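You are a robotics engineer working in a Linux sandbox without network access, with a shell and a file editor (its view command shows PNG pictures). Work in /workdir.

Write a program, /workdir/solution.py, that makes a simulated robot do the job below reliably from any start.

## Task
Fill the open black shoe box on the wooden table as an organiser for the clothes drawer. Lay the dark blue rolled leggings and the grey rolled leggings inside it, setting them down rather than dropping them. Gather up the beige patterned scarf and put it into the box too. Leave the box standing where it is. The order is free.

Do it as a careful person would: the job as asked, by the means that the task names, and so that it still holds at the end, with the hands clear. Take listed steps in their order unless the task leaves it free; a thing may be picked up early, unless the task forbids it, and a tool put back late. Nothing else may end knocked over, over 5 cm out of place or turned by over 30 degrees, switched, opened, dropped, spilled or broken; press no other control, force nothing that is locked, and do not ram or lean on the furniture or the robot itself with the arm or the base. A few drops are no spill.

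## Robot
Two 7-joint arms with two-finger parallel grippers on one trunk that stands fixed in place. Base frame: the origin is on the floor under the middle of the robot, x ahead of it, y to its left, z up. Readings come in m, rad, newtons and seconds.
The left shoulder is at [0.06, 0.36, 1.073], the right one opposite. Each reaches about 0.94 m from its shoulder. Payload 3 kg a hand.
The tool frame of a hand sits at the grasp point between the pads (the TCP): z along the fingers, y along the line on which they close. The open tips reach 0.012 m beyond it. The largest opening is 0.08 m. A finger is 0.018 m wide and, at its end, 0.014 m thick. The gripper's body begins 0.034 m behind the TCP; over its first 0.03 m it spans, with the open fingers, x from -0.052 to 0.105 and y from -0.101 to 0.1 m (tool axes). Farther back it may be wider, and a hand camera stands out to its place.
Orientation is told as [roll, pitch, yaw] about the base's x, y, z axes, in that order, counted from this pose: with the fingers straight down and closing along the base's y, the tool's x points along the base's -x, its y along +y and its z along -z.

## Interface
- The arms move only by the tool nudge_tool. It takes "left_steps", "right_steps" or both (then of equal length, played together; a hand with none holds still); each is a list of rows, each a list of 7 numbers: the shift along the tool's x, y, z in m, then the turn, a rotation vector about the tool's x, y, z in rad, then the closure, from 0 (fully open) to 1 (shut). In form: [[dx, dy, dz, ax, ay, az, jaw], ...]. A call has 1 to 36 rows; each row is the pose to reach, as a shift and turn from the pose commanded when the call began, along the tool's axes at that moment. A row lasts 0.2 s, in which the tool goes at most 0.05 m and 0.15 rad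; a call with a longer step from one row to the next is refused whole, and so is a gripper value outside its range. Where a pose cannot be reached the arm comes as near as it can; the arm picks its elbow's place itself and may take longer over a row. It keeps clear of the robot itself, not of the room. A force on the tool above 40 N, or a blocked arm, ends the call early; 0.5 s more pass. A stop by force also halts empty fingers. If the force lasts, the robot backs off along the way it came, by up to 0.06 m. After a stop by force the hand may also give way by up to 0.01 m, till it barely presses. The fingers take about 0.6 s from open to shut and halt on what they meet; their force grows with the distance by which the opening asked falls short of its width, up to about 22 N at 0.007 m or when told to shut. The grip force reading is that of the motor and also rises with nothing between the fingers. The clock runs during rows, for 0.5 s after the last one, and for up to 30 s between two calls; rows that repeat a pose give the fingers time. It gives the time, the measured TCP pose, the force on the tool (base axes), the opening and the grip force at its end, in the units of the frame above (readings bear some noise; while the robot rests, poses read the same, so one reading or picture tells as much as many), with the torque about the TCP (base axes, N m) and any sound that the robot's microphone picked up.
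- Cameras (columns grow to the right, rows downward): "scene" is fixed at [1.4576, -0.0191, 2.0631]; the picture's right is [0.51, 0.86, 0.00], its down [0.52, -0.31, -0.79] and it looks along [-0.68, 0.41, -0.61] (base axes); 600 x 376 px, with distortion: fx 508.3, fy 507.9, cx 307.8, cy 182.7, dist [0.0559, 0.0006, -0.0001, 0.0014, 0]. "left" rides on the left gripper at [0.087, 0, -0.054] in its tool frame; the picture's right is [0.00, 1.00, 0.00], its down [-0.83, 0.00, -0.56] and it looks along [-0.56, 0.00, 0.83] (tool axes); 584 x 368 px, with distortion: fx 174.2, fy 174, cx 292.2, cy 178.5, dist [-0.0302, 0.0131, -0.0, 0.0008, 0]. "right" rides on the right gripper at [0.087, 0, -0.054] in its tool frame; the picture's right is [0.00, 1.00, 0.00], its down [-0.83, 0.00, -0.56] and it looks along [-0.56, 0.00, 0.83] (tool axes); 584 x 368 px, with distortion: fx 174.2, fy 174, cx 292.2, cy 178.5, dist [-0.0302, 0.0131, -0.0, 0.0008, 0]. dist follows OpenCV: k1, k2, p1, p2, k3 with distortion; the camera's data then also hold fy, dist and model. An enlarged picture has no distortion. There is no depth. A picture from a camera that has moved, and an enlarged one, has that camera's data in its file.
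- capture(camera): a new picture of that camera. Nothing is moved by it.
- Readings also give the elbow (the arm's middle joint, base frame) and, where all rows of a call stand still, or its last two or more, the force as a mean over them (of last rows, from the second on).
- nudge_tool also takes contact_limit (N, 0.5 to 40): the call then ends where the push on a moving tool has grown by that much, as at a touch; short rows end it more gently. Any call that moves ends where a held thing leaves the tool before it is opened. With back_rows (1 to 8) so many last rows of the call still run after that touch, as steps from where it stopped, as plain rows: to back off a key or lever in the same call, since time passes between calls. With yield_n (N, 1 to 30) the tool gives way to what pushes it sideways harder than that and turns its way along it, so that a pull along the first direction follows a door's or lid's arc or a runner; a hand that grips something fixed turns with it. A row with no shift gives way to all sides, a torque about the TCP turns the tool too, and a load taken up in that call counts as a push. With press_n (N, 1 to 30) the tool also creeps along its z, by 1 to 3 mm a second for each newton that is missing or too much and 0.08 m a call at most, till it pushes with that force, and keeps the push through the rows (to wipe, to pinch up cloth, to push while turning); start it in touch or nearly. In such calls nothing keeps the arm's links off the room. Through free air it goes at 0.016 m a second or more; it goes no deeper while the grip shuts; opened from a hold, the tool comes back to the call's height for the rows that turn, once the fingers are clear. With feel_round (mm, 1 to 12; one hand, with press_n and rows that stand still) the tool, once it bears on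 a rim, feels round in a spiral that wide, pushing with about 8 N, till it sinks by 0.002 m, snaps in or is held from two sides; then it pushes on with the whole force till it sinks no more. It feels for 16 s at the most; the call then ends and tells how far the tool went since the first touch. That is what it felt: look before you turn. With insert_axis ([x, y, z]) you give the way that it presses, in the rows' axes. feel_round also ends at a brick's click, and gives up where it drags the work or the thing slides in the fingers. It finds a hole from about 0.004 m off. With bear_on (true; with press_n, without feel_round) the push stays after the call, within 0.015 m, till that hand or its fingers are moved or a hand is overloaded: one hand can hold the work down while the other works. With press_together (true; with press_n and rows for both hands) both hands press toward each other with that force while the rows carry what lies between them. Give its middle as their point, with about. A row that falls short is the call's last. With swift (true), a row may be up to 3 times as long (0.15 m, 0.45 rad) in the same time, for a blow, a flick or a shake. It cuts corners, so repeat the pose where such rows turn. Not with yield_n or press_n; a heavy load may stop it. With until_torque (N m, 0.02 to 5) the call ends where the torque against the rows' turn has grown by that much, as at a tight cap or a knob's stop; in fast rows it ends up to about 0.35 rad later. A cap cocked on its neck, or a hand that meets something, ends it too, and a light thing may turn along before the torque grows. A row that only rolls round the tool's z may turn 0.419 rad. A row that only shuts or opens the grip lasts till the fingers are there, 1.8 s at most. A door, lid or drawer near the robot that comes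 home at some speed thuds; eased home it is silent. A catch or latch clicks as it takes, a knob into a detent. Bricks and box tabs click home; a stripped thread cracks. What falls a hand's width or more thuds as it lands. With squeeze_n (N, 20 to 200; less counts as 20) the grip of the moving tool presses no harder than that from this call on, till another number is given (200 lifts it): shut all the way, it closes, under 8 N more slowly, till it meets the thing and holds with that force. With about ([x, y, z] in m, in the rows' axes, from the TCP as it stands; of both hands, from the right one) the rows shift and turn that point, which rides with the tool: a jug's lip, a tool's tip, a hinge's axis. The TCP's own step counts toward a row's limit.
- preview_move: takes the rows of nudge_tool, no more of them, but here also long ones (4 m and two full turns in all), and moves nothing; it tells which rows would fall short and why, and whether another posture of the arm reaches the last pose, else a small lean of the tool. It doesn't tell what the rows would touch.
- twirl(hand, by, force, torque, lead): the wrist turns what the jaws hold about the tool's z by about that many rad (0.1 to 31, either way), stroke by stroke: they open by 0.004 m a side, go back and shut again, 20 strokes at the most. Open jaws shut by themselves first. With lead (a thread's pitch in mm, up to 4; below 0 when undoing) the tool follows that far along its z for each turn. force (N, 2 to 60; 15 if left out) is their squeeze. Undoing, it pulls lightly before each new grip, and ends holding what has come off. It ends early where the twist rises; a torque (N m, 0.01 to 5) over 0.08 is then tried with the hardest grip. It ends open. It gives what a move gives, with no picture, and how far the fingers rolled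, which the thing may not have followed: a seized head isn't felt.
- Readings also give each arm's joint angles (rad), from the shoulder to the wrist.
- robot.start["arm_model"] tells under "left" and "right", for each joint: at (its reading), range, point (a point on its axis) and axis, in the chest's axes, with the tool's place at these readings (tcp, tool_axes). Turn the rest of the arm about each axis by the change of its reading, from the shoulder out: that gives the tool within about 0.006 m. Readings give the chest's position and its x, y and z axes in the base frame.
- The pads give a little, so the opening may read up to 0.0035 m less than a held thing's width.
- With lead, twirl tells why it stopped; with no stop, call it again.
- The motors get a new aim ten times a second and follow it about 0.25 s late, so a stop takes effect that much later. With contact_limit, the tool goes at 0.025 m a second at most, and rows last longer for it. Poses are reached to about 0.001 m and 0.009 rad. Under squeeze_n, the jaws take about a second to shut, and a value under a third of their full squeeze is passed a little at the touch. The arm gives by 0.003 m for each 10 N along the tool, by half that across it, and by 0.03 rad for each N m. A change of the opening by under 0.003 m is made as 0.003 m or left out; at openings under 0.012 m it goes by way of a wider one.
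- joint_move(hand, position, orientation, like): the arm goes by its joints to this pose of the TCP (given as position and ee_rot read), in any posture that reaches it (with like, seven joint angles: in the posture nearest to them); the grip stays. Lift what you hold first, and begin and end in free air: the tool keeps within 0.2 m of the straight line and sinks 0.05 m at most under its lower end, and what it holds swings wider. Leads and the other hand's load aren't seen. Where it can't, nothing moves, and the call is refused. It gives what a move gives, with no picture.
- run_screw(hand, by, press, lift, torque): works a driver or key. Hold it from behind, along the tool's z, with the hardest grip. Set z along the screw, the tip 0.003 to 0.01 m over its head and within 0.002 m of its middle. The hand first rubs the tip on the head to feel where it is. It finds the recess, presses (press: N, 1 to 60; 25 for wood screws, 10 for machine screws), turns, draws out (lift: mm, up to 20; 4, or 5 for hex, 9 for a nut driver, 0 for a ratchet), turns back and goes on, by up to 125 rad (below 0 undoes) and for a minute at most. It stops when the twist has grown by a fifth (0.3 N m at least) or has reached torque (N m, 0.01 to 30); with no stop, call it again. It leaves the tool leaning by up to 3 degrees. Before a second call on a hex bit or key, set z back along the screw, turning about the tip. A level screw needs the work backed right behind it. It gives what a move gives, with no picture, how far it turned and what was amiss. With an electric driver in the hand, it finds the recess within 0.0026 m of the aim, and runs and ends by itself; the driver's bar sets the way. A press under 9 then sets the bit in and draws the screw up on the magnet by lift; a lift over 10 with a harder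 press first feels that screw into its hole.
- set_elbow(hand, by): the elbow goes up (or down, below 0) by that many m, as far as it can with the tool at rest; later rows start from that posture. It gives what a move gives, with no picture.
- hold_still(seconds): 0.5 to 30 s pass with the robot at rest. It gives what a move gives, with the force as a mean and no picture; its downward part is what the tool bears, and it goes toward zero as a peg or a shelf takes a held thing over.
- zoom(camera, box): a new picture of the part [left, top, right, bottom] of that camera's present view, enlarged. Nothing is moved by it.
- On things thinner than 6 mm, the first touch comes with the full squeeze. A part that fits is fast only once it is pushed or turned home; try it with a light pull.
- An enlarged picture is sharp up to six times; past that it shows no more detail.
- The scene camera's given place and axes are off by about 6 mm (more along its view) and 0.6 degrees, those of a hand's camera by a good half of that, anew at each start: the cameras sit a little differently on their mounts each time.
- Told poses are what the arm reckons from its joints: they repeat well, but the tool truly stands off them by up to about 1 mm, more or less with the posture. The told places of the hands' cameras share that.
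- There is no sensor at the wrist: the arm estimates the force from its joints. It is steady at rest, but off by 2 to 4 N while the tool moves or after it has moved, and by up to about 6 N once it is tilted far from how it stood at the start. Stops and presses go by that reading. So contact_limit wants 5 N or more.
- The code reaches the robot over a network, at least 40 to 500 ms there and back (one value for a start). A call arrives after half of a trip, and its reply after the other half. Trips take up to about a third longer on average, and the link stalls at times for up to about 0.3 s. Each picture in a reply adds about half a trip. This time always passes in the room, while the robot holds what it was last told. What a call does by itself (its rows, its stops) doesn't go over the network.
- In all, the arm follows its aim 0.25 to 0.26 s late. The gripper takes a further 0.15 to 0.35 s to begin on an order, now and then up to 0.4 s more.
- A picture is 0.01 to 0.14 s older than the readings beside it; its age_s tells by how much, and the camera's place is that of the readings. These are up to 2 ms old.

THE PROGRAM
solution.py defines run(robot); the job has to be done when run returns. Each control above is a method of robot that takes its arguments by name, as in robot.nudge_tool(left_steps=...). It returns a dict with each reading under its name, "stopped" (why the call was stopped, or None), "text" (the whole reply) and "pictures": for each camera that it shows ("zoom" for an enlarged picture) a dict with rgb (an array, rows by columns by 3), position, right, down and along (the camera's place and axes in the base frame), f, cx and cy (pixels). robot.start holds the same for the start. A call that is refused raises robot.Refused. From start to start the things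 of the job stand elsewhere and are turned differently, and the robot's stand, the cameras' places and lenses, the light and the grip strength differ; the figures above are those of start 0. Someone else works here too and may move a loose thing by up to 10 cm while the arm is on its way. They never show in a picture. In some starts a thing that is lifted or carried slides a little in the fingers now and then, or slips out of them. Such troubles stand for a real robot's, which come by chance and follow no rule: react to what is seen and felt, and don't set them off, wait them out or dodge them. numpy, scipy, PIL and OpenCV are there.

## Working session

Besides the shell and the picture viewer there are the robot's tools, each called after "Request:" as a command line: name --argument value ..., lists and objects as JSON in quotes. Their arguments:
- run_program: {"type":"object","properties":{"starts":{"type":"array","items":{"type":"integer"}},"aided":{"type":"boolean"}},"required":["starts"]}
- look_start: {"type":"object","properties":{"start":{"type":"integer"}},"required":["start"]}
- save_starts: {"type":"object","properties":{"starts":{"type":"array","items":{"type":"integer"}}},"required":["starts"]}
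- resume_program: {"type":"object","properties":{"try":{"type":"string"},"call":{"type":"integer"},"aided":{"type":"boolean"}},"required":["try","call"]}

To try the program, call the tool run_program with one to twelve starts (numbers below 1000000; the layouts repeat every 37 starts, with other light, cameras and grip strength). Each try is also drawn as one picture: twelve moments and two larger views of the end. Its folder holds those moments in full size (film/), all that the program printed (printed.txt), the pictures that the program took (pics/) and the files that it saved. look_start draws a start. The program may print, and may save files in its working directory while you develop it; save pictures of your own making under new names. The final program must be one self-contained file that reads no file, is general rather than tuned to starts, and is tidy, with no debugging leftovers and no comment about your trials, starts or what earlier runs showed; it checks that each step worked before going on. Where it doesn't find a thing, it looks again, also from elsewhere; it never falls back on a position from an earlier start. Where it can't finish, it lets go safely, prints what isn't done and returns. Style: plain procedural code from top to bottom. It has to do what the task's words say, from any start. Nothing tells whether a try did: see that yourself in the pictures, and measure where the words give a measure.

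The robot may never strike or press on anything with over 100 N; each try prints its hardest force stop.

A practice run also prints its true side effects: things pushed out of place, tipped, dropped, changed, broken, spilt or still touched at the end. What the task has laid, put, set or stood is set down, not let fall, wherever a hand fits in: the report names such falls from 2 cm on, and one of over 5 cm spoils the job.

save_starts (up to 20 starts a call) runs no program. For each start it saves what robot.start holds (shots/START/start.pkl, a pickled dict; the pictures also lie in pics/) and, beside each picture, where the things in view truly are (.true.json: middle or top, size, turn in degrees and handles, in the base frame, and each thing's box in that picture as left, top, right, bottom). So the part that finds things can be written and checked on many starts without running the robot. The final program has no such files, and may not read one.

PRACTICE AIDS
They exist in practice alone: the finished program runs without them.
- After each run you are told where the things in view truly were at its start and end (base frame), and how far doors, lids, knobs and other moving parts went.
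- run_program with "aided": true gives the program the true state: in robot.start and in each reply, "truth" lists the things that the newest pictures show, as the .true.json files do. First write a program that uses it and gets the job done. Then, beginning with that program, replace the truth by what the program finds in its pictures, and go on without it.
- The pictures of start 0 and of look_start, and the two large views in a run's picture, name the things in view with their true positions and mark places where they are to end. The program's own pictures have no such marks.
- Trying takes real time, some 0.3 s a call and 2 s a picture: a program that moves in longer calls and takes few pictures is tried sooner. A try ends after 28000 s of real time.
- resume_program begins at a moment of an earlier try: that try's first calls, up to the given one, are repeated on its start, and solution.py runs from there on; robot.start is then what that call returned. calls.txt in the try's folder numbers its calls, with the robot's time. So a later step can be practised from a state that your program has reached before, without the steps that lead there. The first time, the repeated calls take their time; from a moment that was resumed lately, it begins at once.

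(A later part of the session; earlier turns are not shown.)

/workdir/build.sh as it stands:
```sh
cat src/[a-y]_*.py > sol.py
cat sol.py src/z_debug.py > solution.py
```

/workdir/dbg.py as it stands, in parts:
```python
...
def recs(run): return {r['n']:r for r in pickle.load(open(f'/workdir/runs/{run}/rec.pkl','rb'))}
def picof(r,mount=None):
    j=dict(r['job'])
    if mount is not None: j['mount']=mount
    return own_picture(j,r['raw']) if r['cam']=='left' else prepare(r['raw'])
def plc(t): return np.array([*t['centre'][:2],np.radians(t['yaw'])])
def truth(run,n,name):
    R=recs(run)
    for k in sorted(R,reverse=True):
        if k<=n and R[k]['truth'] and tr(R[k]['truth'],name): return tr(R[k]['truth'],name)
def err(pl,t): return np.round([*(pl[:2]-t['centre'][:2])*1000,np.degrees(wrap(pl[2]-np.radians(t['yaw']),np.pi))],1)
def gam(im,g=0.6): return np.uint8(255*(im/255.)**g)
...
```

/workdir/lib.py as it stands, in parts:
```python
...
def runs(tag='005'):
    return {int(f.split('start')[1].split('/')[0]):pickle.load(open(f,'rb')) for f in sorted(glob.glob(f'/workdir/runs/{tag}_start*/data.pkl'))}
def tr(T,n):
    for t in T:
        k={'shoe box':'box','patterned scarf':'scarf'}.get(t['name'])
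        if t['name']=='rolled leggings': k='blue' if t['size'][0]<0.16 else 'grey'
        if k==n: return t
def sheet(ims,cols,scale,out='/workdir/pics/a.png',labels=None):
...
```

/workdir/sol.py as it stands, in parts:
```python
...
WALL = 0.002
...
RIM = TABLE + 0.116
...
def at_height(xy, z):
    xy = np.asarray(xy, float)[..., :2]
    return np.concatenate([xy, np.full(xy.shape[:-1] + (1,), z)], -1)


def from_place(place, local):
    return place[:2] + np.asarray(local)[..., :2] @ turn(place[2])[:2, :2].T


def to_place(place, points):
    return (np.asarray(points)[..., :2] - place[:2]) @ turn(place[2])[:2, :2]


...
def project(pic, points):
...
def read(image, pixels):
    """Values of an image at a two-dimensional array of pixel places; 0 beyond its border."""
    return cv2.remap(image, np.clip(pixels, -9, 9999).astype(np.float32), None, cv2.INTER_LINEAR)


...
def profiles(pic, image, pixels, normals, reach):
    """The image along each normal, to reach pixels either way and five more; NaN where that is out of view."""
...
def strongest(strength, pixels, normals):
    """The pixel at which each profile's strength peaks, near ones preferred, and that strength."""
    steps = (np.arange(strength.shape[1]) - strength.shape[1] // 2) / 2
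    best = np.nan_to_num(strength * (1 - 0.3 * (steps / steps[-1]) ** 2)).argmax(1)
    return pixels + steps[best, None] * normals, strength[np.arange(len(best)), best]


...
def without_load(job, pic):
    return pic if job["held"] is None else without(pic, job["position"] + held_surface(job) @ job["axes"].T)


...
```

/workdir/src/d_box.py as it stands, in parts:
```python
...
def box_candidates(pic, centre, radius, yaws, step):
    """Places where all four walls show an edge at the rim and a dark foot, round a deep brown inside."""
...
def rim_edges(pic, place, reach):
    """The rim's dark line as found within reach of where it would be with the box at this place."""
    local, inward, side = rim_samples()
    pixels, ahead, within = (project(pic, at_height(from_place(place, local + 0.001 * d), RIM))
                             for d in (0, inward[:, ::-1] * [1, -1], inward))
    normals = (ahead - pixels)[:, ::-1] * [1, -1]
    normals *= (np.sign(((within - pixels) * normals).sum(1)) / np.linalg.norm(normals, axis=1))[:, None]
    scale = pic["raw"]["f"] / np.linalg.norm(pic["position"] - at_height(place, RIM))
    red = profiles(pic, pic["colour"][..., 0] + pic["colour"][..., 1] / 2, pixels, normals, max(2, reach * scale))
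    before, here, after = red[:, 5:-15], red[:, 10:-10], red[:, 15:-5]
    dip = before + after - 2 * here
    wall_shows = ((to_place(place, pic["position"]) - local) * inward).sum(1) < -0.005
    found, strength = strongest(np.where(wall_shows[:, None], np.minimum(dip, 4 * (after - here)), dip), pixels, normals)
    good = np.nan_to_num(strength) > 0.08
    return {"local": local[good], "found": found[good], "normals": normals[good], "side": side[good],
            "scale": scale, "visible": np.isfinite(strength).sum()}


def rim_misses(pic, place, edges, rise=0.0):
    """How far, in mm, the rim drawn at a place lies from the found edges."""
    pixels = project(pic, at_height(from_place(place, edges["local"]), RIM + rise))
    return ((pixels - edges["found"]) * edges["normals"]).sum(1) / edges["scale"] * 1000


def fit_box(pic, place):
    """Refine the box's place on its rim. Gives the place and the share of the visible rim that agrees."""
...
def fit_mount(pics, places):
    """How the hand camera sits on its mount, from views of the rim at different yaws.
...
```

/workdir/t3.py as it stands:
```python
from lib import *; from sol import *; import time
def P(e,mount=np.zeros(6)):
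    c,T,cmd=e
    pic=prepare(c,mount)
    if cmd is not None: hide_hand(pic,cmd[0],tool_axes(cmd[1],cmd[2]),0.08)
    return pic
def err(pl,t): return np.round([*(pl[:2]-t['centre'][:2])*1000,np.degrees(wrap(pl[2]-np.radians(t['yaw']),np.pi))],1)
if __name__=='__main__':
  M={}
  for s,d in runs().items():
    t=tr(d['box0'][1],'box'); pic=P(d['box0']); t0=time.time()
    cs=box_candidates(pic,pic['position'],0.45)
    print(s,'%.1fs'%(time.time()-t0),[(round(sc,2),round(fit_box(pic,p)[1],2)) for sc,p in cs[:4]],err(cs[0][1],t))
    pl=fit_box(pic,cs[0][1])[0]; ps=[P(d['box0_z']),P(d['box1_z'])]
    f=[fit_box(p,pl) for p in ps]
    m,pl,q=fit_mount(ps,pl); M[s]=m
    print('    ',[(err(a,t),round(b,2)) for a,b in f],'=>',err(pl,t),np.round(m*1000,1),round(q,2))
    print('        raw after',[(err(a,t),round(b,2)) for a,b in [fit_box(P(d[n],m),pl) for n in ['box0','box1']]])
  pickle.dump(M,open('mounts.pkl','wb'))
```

View /workdir/pics/a.png

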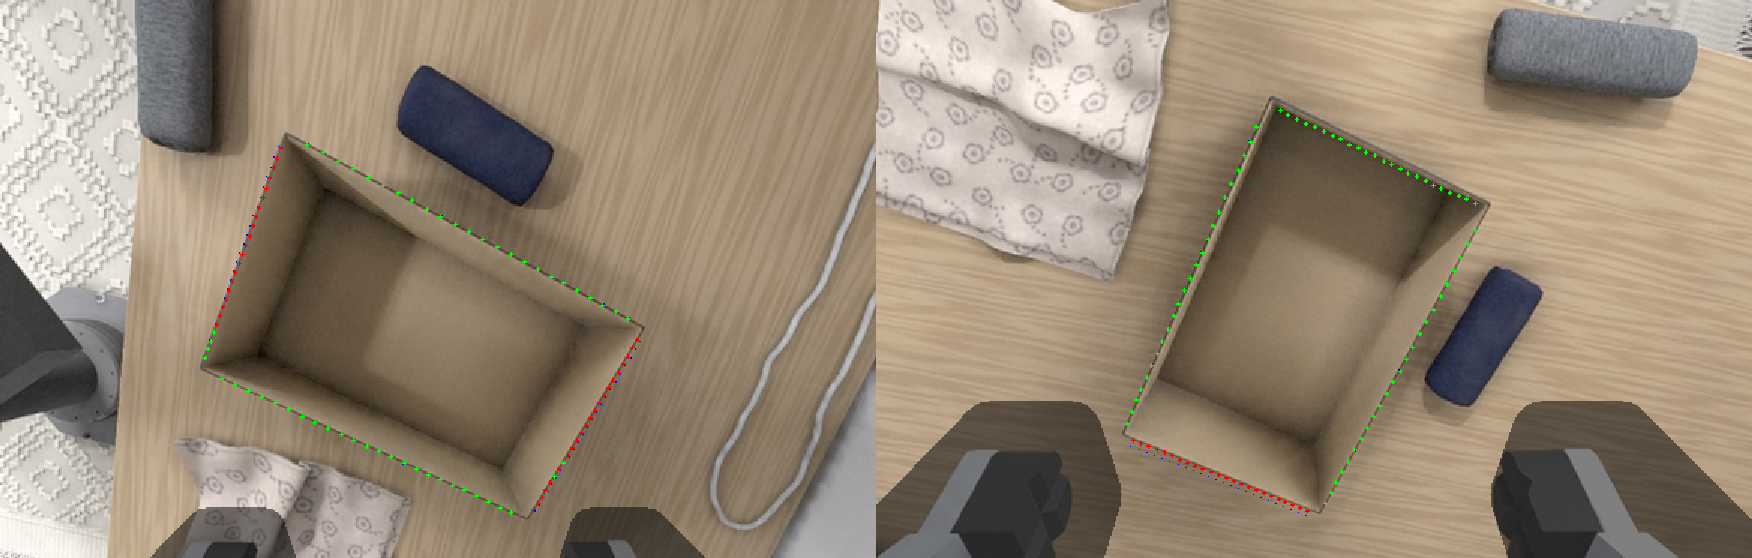

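```bash
cd /workdir && cat > t11.py <<'E'
from dbg import *
import t3
def cal(pics,t):
    pl=[]
    for p in pics:
        c=box_candidates(p,plc(t),0.025,plc(t)[2]+np.radians([-1,0,1]),0.0015)[0][1]; pl.append(fit_box(p,c))
    m,b,q=fit_mount(pics,[x[0] for x in pl]); res=[]
    for p in pics:
        e=rim_edges(p,b,0.005); x=rim_misses(p,b,e); res+=[np.median(x[e['side']==k]) if (e['side']==k).any() else 0 for k in range(4)]
    return m,b,f"{err(b,t)} ag {pl[0][1]:.2f} {pl[1][1]:.2f} miss {q:.2f} worst side {np.abs(res).max():.1f} m {np.round(m*1000)}"
M={}
for run in [f.split('/')[-1] for f in sorted(glob.glob('runs/006_*'))]:
    R=recs(run); z=[r for r in R.values() if r['kind']=='zoom' and not r['job']['mount'].any()]; t=truth(run,4,'box')
    a=[r for r in z if r['raw']['position'][2]<1.3][0]; b=[r for r in z if r['raw']['position'][2]>1.3][0]
    m,bx,s=cal([picof(a),picof(b)],t); M[run]=m; o=[]
    for r in R.values():
        if r['kind']=='capture' and r['cam']=='left' and r['raw']['position'][2]<1.15 and r['raw']['position'][2]>1.0 and len(o)<4:
            p=picof(r,m); p=without_load(dict(r['job']),p); e=rim_edges(p,bx,0.005)
            if e['visible']>20: x=np.abs(rim_misses(p,bx,e)); o.append('%.1f/%.2f'%(np.percentile(x,80),(x<4).sum()/e['visible']))
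    print(run[9:],s,*o)
pickle.dump(M,open('mounts6.pkl','wb'))
for s,d in runs().items(): print(s,cal([t3.P(d['box1_z']),t3.P(d['box0_z'])],tr(d['box0'][1],'box'))[2])
E
python t11.py > /tmp/old.txt; python - <<'E'
s=open('src/d_box.py').read()
a=s.index('    red = profiles('); b=s.index('    good = np.nan_to_num(strength) > 0.08')
s=s[:a]+'''    bright, warm = (profiles(pic, pic["colour"][..., k], pixels, normals, max(2, reach * scale)) for k in (0, 1))
    red = bright + warm / 2
    line = red[:, 5:-15] + red[:, 15:-5] - 2 * red[:, 10:-10]
    step = warm[:, 13:-7] - warm[:, 7:-13]
    wall_shows = ((to_place(place, pic["position"]) - local) * inward).sum(1)[:, None] < -0.012
    found, strength = strongest(np.where(wall_shows, step, line), pixels, normals)
    found -= wall_shows * normals * scale * WALL / 2
'''+s[b:]
s=s.replace('''"""The rim's dark line as found within reach of where it would be with the box at this place."""''','''"""The rim as found within reach of where it would be: a dark line, or where the black wall turns brown."""''')
open('src/d_box.py','w').write(s)
E
sh build.sh; python t11.py > /tmp/new.txt; cat /tmp/old.txt; echo; cat /tmp/new.txt
```

```text
1 [2.8 4.  0.3] ag 1.00 0.74 miss 0.35 worst side 1.3 m [ 15. -10.  -5. -15. -10.  -0.] 2.9/0.91 4.3/0.35 4.3/0.21 4.3/0.29
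10 [ 1.8 -0.  -0.4] ag 1.00 0.74 miss 0.24 worst side 0.7 m [ 3.  3. -2. 13.  1.  0.] 4.9/0.69 2.9/1.00 1.7/0.73 3.0/1.00
12 [ 1.5 -0.5 -0.4] ag 0.99 0.99 miss 0.17 worst side 0.0 m [ 3.  2.  2. -2.  3.  0.] 1.7/1.00 1.2/1.00
16 [ 1.3 -1.4  0.2] ag 0.99 1.00 miss 0.19 worst side 0.0 m [ 1.  3. -2.  7.  0. -0.] 0.8/1.00 1.7/1.00 0.8/0.98 2.1/1.00
19 [ 0.8 -0.9  0.2] ag 0.98 0.95 miss 0.13 worst side 0.0 m [-1.  2. -1. -2.  1.  0.] 0.8/1.00 2.5/0.91
2 [0.3 0.3 0.4] ag 1.00 1.00 miss 0.12 worst side 0.0 m [ 2.  0.  5. -2. -1. -0.] 1.4/1.00 1.2/1.00 3.0/0.86 1.6/1.00
22 [-0.1 -0.1 -0.4] ag 1.00 0.99 miss 0.17 worst side 0.0 m [-2.  2. -4.  1.  6.  0.] 0.9/1.00 2.3/1.00 0.9/0.96 0.8/1.00
23 [ 0.6 -0.7  0.2] ag 0.98 1.00 miss 0.20 worst side 0.0 m [-1. -1.  3.  6. -3. -0.] 0.8/1.00 0.8/1.00 1.6/1.00 0.8/1.00
25 [ 0.6 -0.   0.1] ag 0.98 0.97 miss 0.18 worst side 0.0 m [-0.  0. -1.  2.  4.  0.] 0.4/0.98 2.4/0.98 0.8/0.97 2.7/1.00
28 [ 0.7  0.4 -0.3] ag 0.93 0.96 miss 0.14 worst side 0.3 m [-1.  2.  1.  0. -1. -0.] 0.8/1.00 0.8/1.00 0.8/1.00 0.8/0.98
4 [ 0.6  0.4 -0.3] ag 0.93 0.90 miss 0.34 worst side 0.7 m [ 1.  1. -3.  6.  1.  0.] 1.6/1.00 1.7/1.00 0.9/1.00
7 [ 1.  -0.2  0.2] ag 0.99 1.00 miss 0.10 worst side 0.0 m [-1.  2.  1.  2. -2. -0.] 0.8/1.00 1.7/1.00 0.8/0.98 2.5/1.00
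41 [ 1.2 -0.8  0.4] ag 0.83 0.90 miss 0.32 worst side 1.9 m [ 3.  3. -6.  2.  2.  0.]
48 [1.6 0.4 0.5] ag 0.99 0.99 miss 0.25 worst side 0.6 m [ 9.  4.  5. 11.  4.  0.]
49 [ 0.2 -0.5 -0.4] ag 1.00 1.00 miss 0.15 worst side 0.0 m [-1.  3. -4.  5. -4. -0.]
50 [-1.  -0.3  0.9] ag 1.00 1.00 miss 0.16 worst side 0.0 m [-1.  3. -3. -1.  1.  0.]
52 [-0.2  0.5  0.2] ag 0.91 1.00 miss 0.16 worst side 0.0 m [ 0.  3.  4.  2. -0. -0.]
56 [ 1.1 -2.1  0.2] ag 0.95 0.89 miss 0.24 worst side 0.4 m [ 3.  5. -5.  7. -9. -0.]
57 [ 0.4 -0.1 -0. ] ag 0.89 1.00 miss 0.14 worst side 0.0 m [ 3. -1. -2.  0. -5. -0.]
59 [ 0.6 -1.6 -0.5] ag 1.00 1.00 miss 0.16 worst side 0.4 m [ 1.  2. -8.  8.  5.  0.]
62 [ 1.3 -0.  -0.2] ag 0.97 0.95 miss 0.19 worst side 0.6 m [ 7.  1. -4.  3. -2. -0.]
65 [ 1.1  0.4 -0.2] ag 0.94 0.94 miss 0.17 worst side 0.3 m [-2. -3.  2.  1. -1.  0.]
70 [-0.1  0.5  0.5] ag 1.00 0.94 miss 0.17 worst side 0.0 m [-3.  2. -1.  1. -1. -0.]
74 [ 0.8  1.  -0.4] ag 1.00 1.00 miss 0.21 worst side 0.0 m [-1.  2.  5.  2. -4. -0.]

1 [2.8 4.  0.3] ag 1.00 0.74 miss 0.35 worst side 1.3 m [ 15. -10.  -5. -15. -10.  -0.] 2.9/0.91 4.6/0.38 4.6/0.35 4.4/0.38
10 [ 1.9  1.  -0.3] ag 1.00 1.00 miss 0.11 worst side 0.6 m [ 4.  1. -3.  9.  0. -0.] 4.2/0.70 1.3/1.00 4.3/0.75 1.3/1.00
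12 [ 1.5 -0.5 -0.4] ag 0.99 0.99 miss 0.17 worst side 0.0 m [ 3.  2.  2. -2.  3.  0.] 1.7/1.00 1.2/1.00
16 [ 1.3 -1.4  0.2] ag 0.99 1.00 miss 0.19 worst side 0.0 m [ 1.  3. -2.  7.  0. -0.] 0.8/1.00 1.7/1.00 0.8/0.98 2.1/1.00
19 [ 0.5 -0.4  0.2] ag 0.98 1.00 miss 0.10 worst side 0.2 m [-1.  1. -2. -5.  2.  0.] 1.2/1.00 2.3/0.91
2 [0.3 0.3 0.4] ag 1.00 1.00 miss 0.12 worst side 0.0 m [ 2.  0.  5. -2. -1. -0.] 1.4/1.00 1.2/1.00 3.0/0.94 1.6/1.00
22 [-0.1 -0.1 -0.4] ag 1.00 0.99 miss 0.17 worst side 0.0 m [-2.  2. -4.  1.  6.  0.] 0.9/1.00 2.3/0.94 1.6/0.88 0.8/1.00
23 [ 0.6 -0.7  0.2] ag 0.98 1.00 miss 0.20 worst side 0.0 m [-1. -1.  3.  6. -3. -0.] 0.8/1.00 0.8/1.00 1.6/1.00 0.8/1.00
25 [ 0.6 -0.   0.1] ag 0.98 0.97 miss 0.18 worst side 0.0 m [-0.  0. -1.  2.  4.  0.] 0.4/0.98 1.4/1.00 1.4/1.00 2.7/1.00
28 [ 0.7  0.4 -0.3] ag 0.93 0.96 miss 0.14 worst side 0.3 m [-1.  2.  1.  0. -1. -0.] 0.8/1.00 0.8/1.00 0.8/1.00 0.8/0.98
4 [ 0.6  0.4 -0.3] ag 0.93 0.90 miss 0.34 worst side 0.7 m [ 1.  1. -3.  6.  1.  0.] 1.6/1.00 1.7/1.00 2.4/1.00
7 [ 1.  -0.2  0.2] ag 0.99 1.00 miss 0.10 worst side 0.0 m [-1.  2.  1.  2. -2. -0.] 0.8/1.00 2.4/0.94 0.8/0.98 1.5/0.86
41 [ 1.2 -0.8  0.4] ag 0.83 0.90 miss 0.32 worst side 1.9 m [ 3.  3. -6.  2.  2.  0.]
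48 [1.6 0.4 0.5] ag 0.99 0.99 miss 0.25 worst side 0.6 m [ 9.  4.  5. 11.  4.  0.]
49 [ 0.2 -0.5 -0.4] ag 1.00 1.00 miss 0.15 worst side 0.0 m [-1.  3. -4.  5. -4. -0.]
50 [-1.  -0.3  0.9] ag 1.00 1.00 miss 0.16 worst side 0.0 m [-1.  3. -3. -1.  1.  0.]
52 [-0.2  0.5  0.2] ag 0.91 1.00 miss 0.16 worst side 0.0 m [ 0.  3.  4.  2. -0. -0.]
56 [ 0.3 -1.3  0.2] ag 0.95 1.00 miss 0.14 worst side 0.2 m [ 2.  2. -5.  2. -6. -1.]
57 [ 0.4 -0.1 -0. ] ag 0.89 1.00 miss 0.14 worst side 0.0 m [ 3. -1. -2.  0. -5. -0.]
59 [ 0.6 -1.6 -0.5] ag 1.00 1.00 miss 0.16 worst side 0.4 m [ 1.  2. -8.  8.  5.  0.]
62 [ 1.3 -0.  -0.2] ag 0.97 0.95 miss 0.19 worst side 0.6 m [ 7.  1. -4.  3. -2. -0.]
65 [ 1.1  0.4 -0.2] ag 0.94 0.94 miss 0.17 worst side 0.3 m [-2. -3.  2.  1. -1.  0.]
70 [-0.1  0.5  0.5] ag 1.00 0.94 miss 0.17 worst side 0.0 m [-3.  2. -1.  1. -1. -0.]
74 [ 0.8  1.  -0.4] ag 1.00 1.00 miss 0.21 worst side 0.0 m [-1.  2.  5.  2. -4. -0.]
```

```bash
cd /workdir && cat > t12.py <<'E'
from dbg import *
R=recs('006_start1'); t=truth('006_start1',4,'box'); ims=[]
for n in (4,7):
    r=R[n]; pic=picof(r); print(n,to_place(plc(t),pic['position']),pic['position'][2],pic['raw']['f'])
    for st in (plc(t),plc(t)+[0.008,0,0],plc(t)+[0.003,-0.008,0]):
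        pl,q=fit_box(pic,st); print('   ',err(pl,t),q)
    pts=from_place(plc(t),np.dstack(np.meshgrid(np.arange(-.185,.185,.0005),np.arange(-.125,.125,.0005))))
    im=gam(cv2.remap(r['raw']['rgb'],np.float32(project(pic,at_height(pts,RIM))),None,cv2.INTER_CUBIC)).copy(); cv2.rectangle(im,(370-309,250-189),(370+309,250+189),(0,0,255),1); ims.append(im)
sheet(ims,2,1.2)
E
python t12.py
```

```text
4 [-0.01309493  0.01637354] 1.2395 265.8
    [ 1.9 -8.4  0.4] 1.0
    [ 1.9 -8.4  0.4] 1.0
    [ 1.9 -8.4  0.4] 0.9895833333333334
7 [-0.13695817 -0.07429286] 1.3597 382.2
    [ 8.8 -1.   0.4] 0.9895833333333334
    [13.7  1.8  0.4] 0.75
    [ 8.8 -1.1  0.4] 1.0
```

View /workdir/pics/a.png

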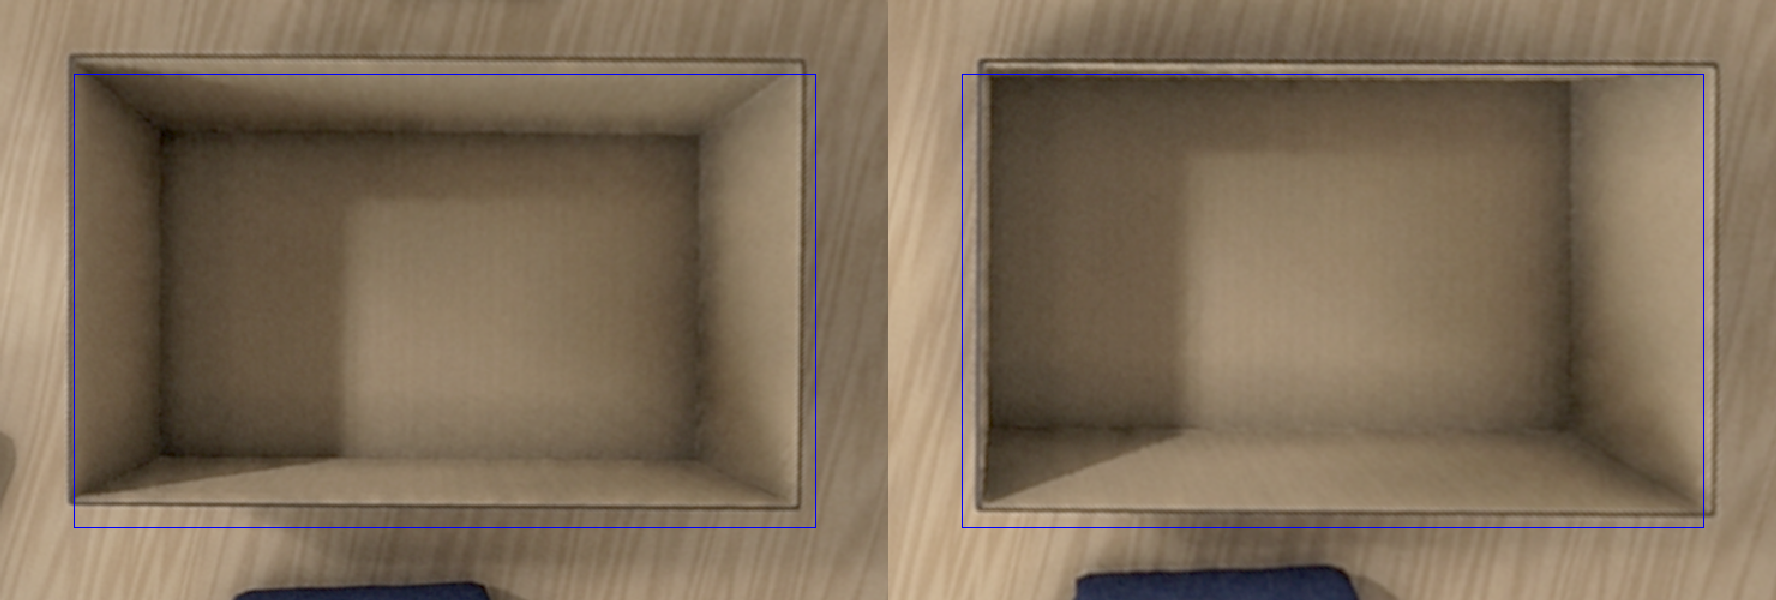

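```bash
cd /workdir && cat > fin.py <<'E'
from dbg import *
ims=[];lab=[]
for f in sorted(glob.glob(f'runs/{sys.argv[1]}_*')):
    run=f.split('/')[-1]; R=recs(run); z=[r for r in R.values() if r['kind']=='zoom' and r['job']['box'] is not None and np.linalg.norm(project(picof(r),at_height(r['job']['box'],RIM))-[292,186])<60]
    ims.append(gam(z[-1]['raw']['rgb'],0.8)); lab.append(run[4:])
sheet(ims,4,0.7,labels=lab)
E
python fin.py 006; for f in runs/006_*/log.txt; do grep "TRUE scarf" $f | tail -1; done; sed -n '/^#99 .*pick_scarf/,$p' runs/006_start7/log.txt | cut -c1-190
```

```text
#89 t147.0       TRUE scarf [0.394, 0.908, 0.85]   0.901
#485 t774.3       TRUE scarf [0.581, 0.848, 0.847]   0.899
#61 t110.8       TRUE scarf [0.333, 0.906, 0.857]   0.903
#65 t126.2       TRUE scarf [0.511, 0.778, 0.856]   0.901
#1 t0       TRUE scarf [0.523, 0.623, 0.807]   0.844
#86 t187.8       TRUE scarf [0.362, 0.829, 0.853]   0.9
#82 t199.1       TRUE scarf [0.462, 0.802, 0.857]   0.9
#189 t440.5       TRUE scarf [0.323, 0.745, 0.855]   0.898
#92 t178.1       TRUE scarf [0.401, 0.883, 0.855]   0.901
#210 t449.8       TRUE scarf [0.449, 0.807, 0.851]   0.902
#63 t121.2       TRUE scarf [0.216, 0.677, 0.853]   0.9
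#108 t215.6       TRUE scarf [0.508, 0.82, 0.856]   0.899
#99 t183.3 >> pick_scarf
#99 t183.3    plan_pinch -> ([0.597 0.557 0.814] -0.936 0.000)  
#100 t188.6     nudge_tool  [0.5979, 0.5564, 1.0305] [-0.002, 0.344, -0.934] w 0.08 g 0.1 F [-0.3, 0.9, 2.3] q7 -1.065 
#101 t188.6    scarf_on_table -> ([0.597 0.559 2.221] <(6543, 2)>)  
#101 t188.6    box_stands -> True  
#101 t188.6    plan_pinch -> ([0.597 0.559 0.814] -0.936 0.000)  
#102 t191.1     nudge_tool  [0.5972, 0.5606, 0.936] [0.003, 0.002, -0.936] w 0.08 g 0.1 F [1.7, 1.2, 3.1] q7 -1.337 
#103 t197.2     nudge_tool {'contact_limit': 7} [0.5977, 0.5595, 0.8169] [0.002, 0.002, -0.936] w 0.08 g 0.1 F [0.6, 0.5, 4.5] q7 -1.398 stopped in row 5 (left hand): the force on the tool c
#104 t200.4     nudge_tool  [0.5977, 0.559, 0.8181] [0.0, 0.0, -0.937] w 0.0087 g 40.8 F [-0.5, -0.9, 8.7] q7 -1.398 
#104 t200.4       TRUE scarf [0.597, 0.552, 0.81]   0.843
#105 t204.3     nudge_tool  [0.5974, 0.5585, 1.1977] [-0.002, 0.002, -0.937] w 0.0085 g 41.4 F [1.0, 1.4, 0.6] q7 -1.295 
#105 t204.3       TRUE scarf [0.602, 0.557, 1.148]   1.209
#105 t204.3    pick_scarf -> True  
#105 t204.3 >> put_in_scarf
#106 t208.2     nudge_tool  [0.5054, 0.8158, 1.1992] [0.0, -0.002, 0.22] w 0.0085 g 40.6 F [0.9, 0.2, 2.2] q7 -0.651 
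#106 t208.2       TRUE scarf [0.508, 0.821, 1.148]   1.21
#107 t212.1     nudge_tool  [0.5066, 0.8143, 0.9505] [0.0, -0.002, 0.215] w 0.0085 g 41.3 F [1.4, -0.4, 1.5] q7 -0.714 
#107 t212.1       TRUE scarf [0.51, 0.817, 0.901]   0.961
#108 t215.6     nudge_tool {'contact_limit': 7} [0.506, 0.8144, 0.8877] [0.0, 0.0, 0.209] w 0.0085 g 40.4 F [1.1, 2.0, 3.0] q7 -0.764 
#108 t215.6       TRUE scarf [0.508, 0.82, 0.856]   0.899
#109 t217.5     nudge_tool  [0.5053, 0.8145, 0.8881] [0.0, 0.0, 0.211] w 0.0796 g 0.0 F [0.6, 1.2, 2.9] q7 -0.764 
#110 t219.2     nudge_tool  [0.5064, 0.8152, 0.9659] [0.0, 0.0, 0.211] w 0.0796 g 0.0 F [-0.2, 0.2, 2.9] q7 -0.719 
#110 t219.2    put_in_scarf -> None  
#111 t222.1     nudge_tool  [0.4381, 0.7462, 1.2797] [0.002, 0.349, 0.798] w 0.0796 g 0.0 F [0.5, 0.3, 0.5] q7 -0.096 
#113 t222.1    fit_box -> ([0.506 0.815 0.214] 1.000)  
#113 t222.1    survey -> ({pic} {pic}) [0.506 0.815 0.214] 
#113 t222.1    scarf_on_table -> None  
```

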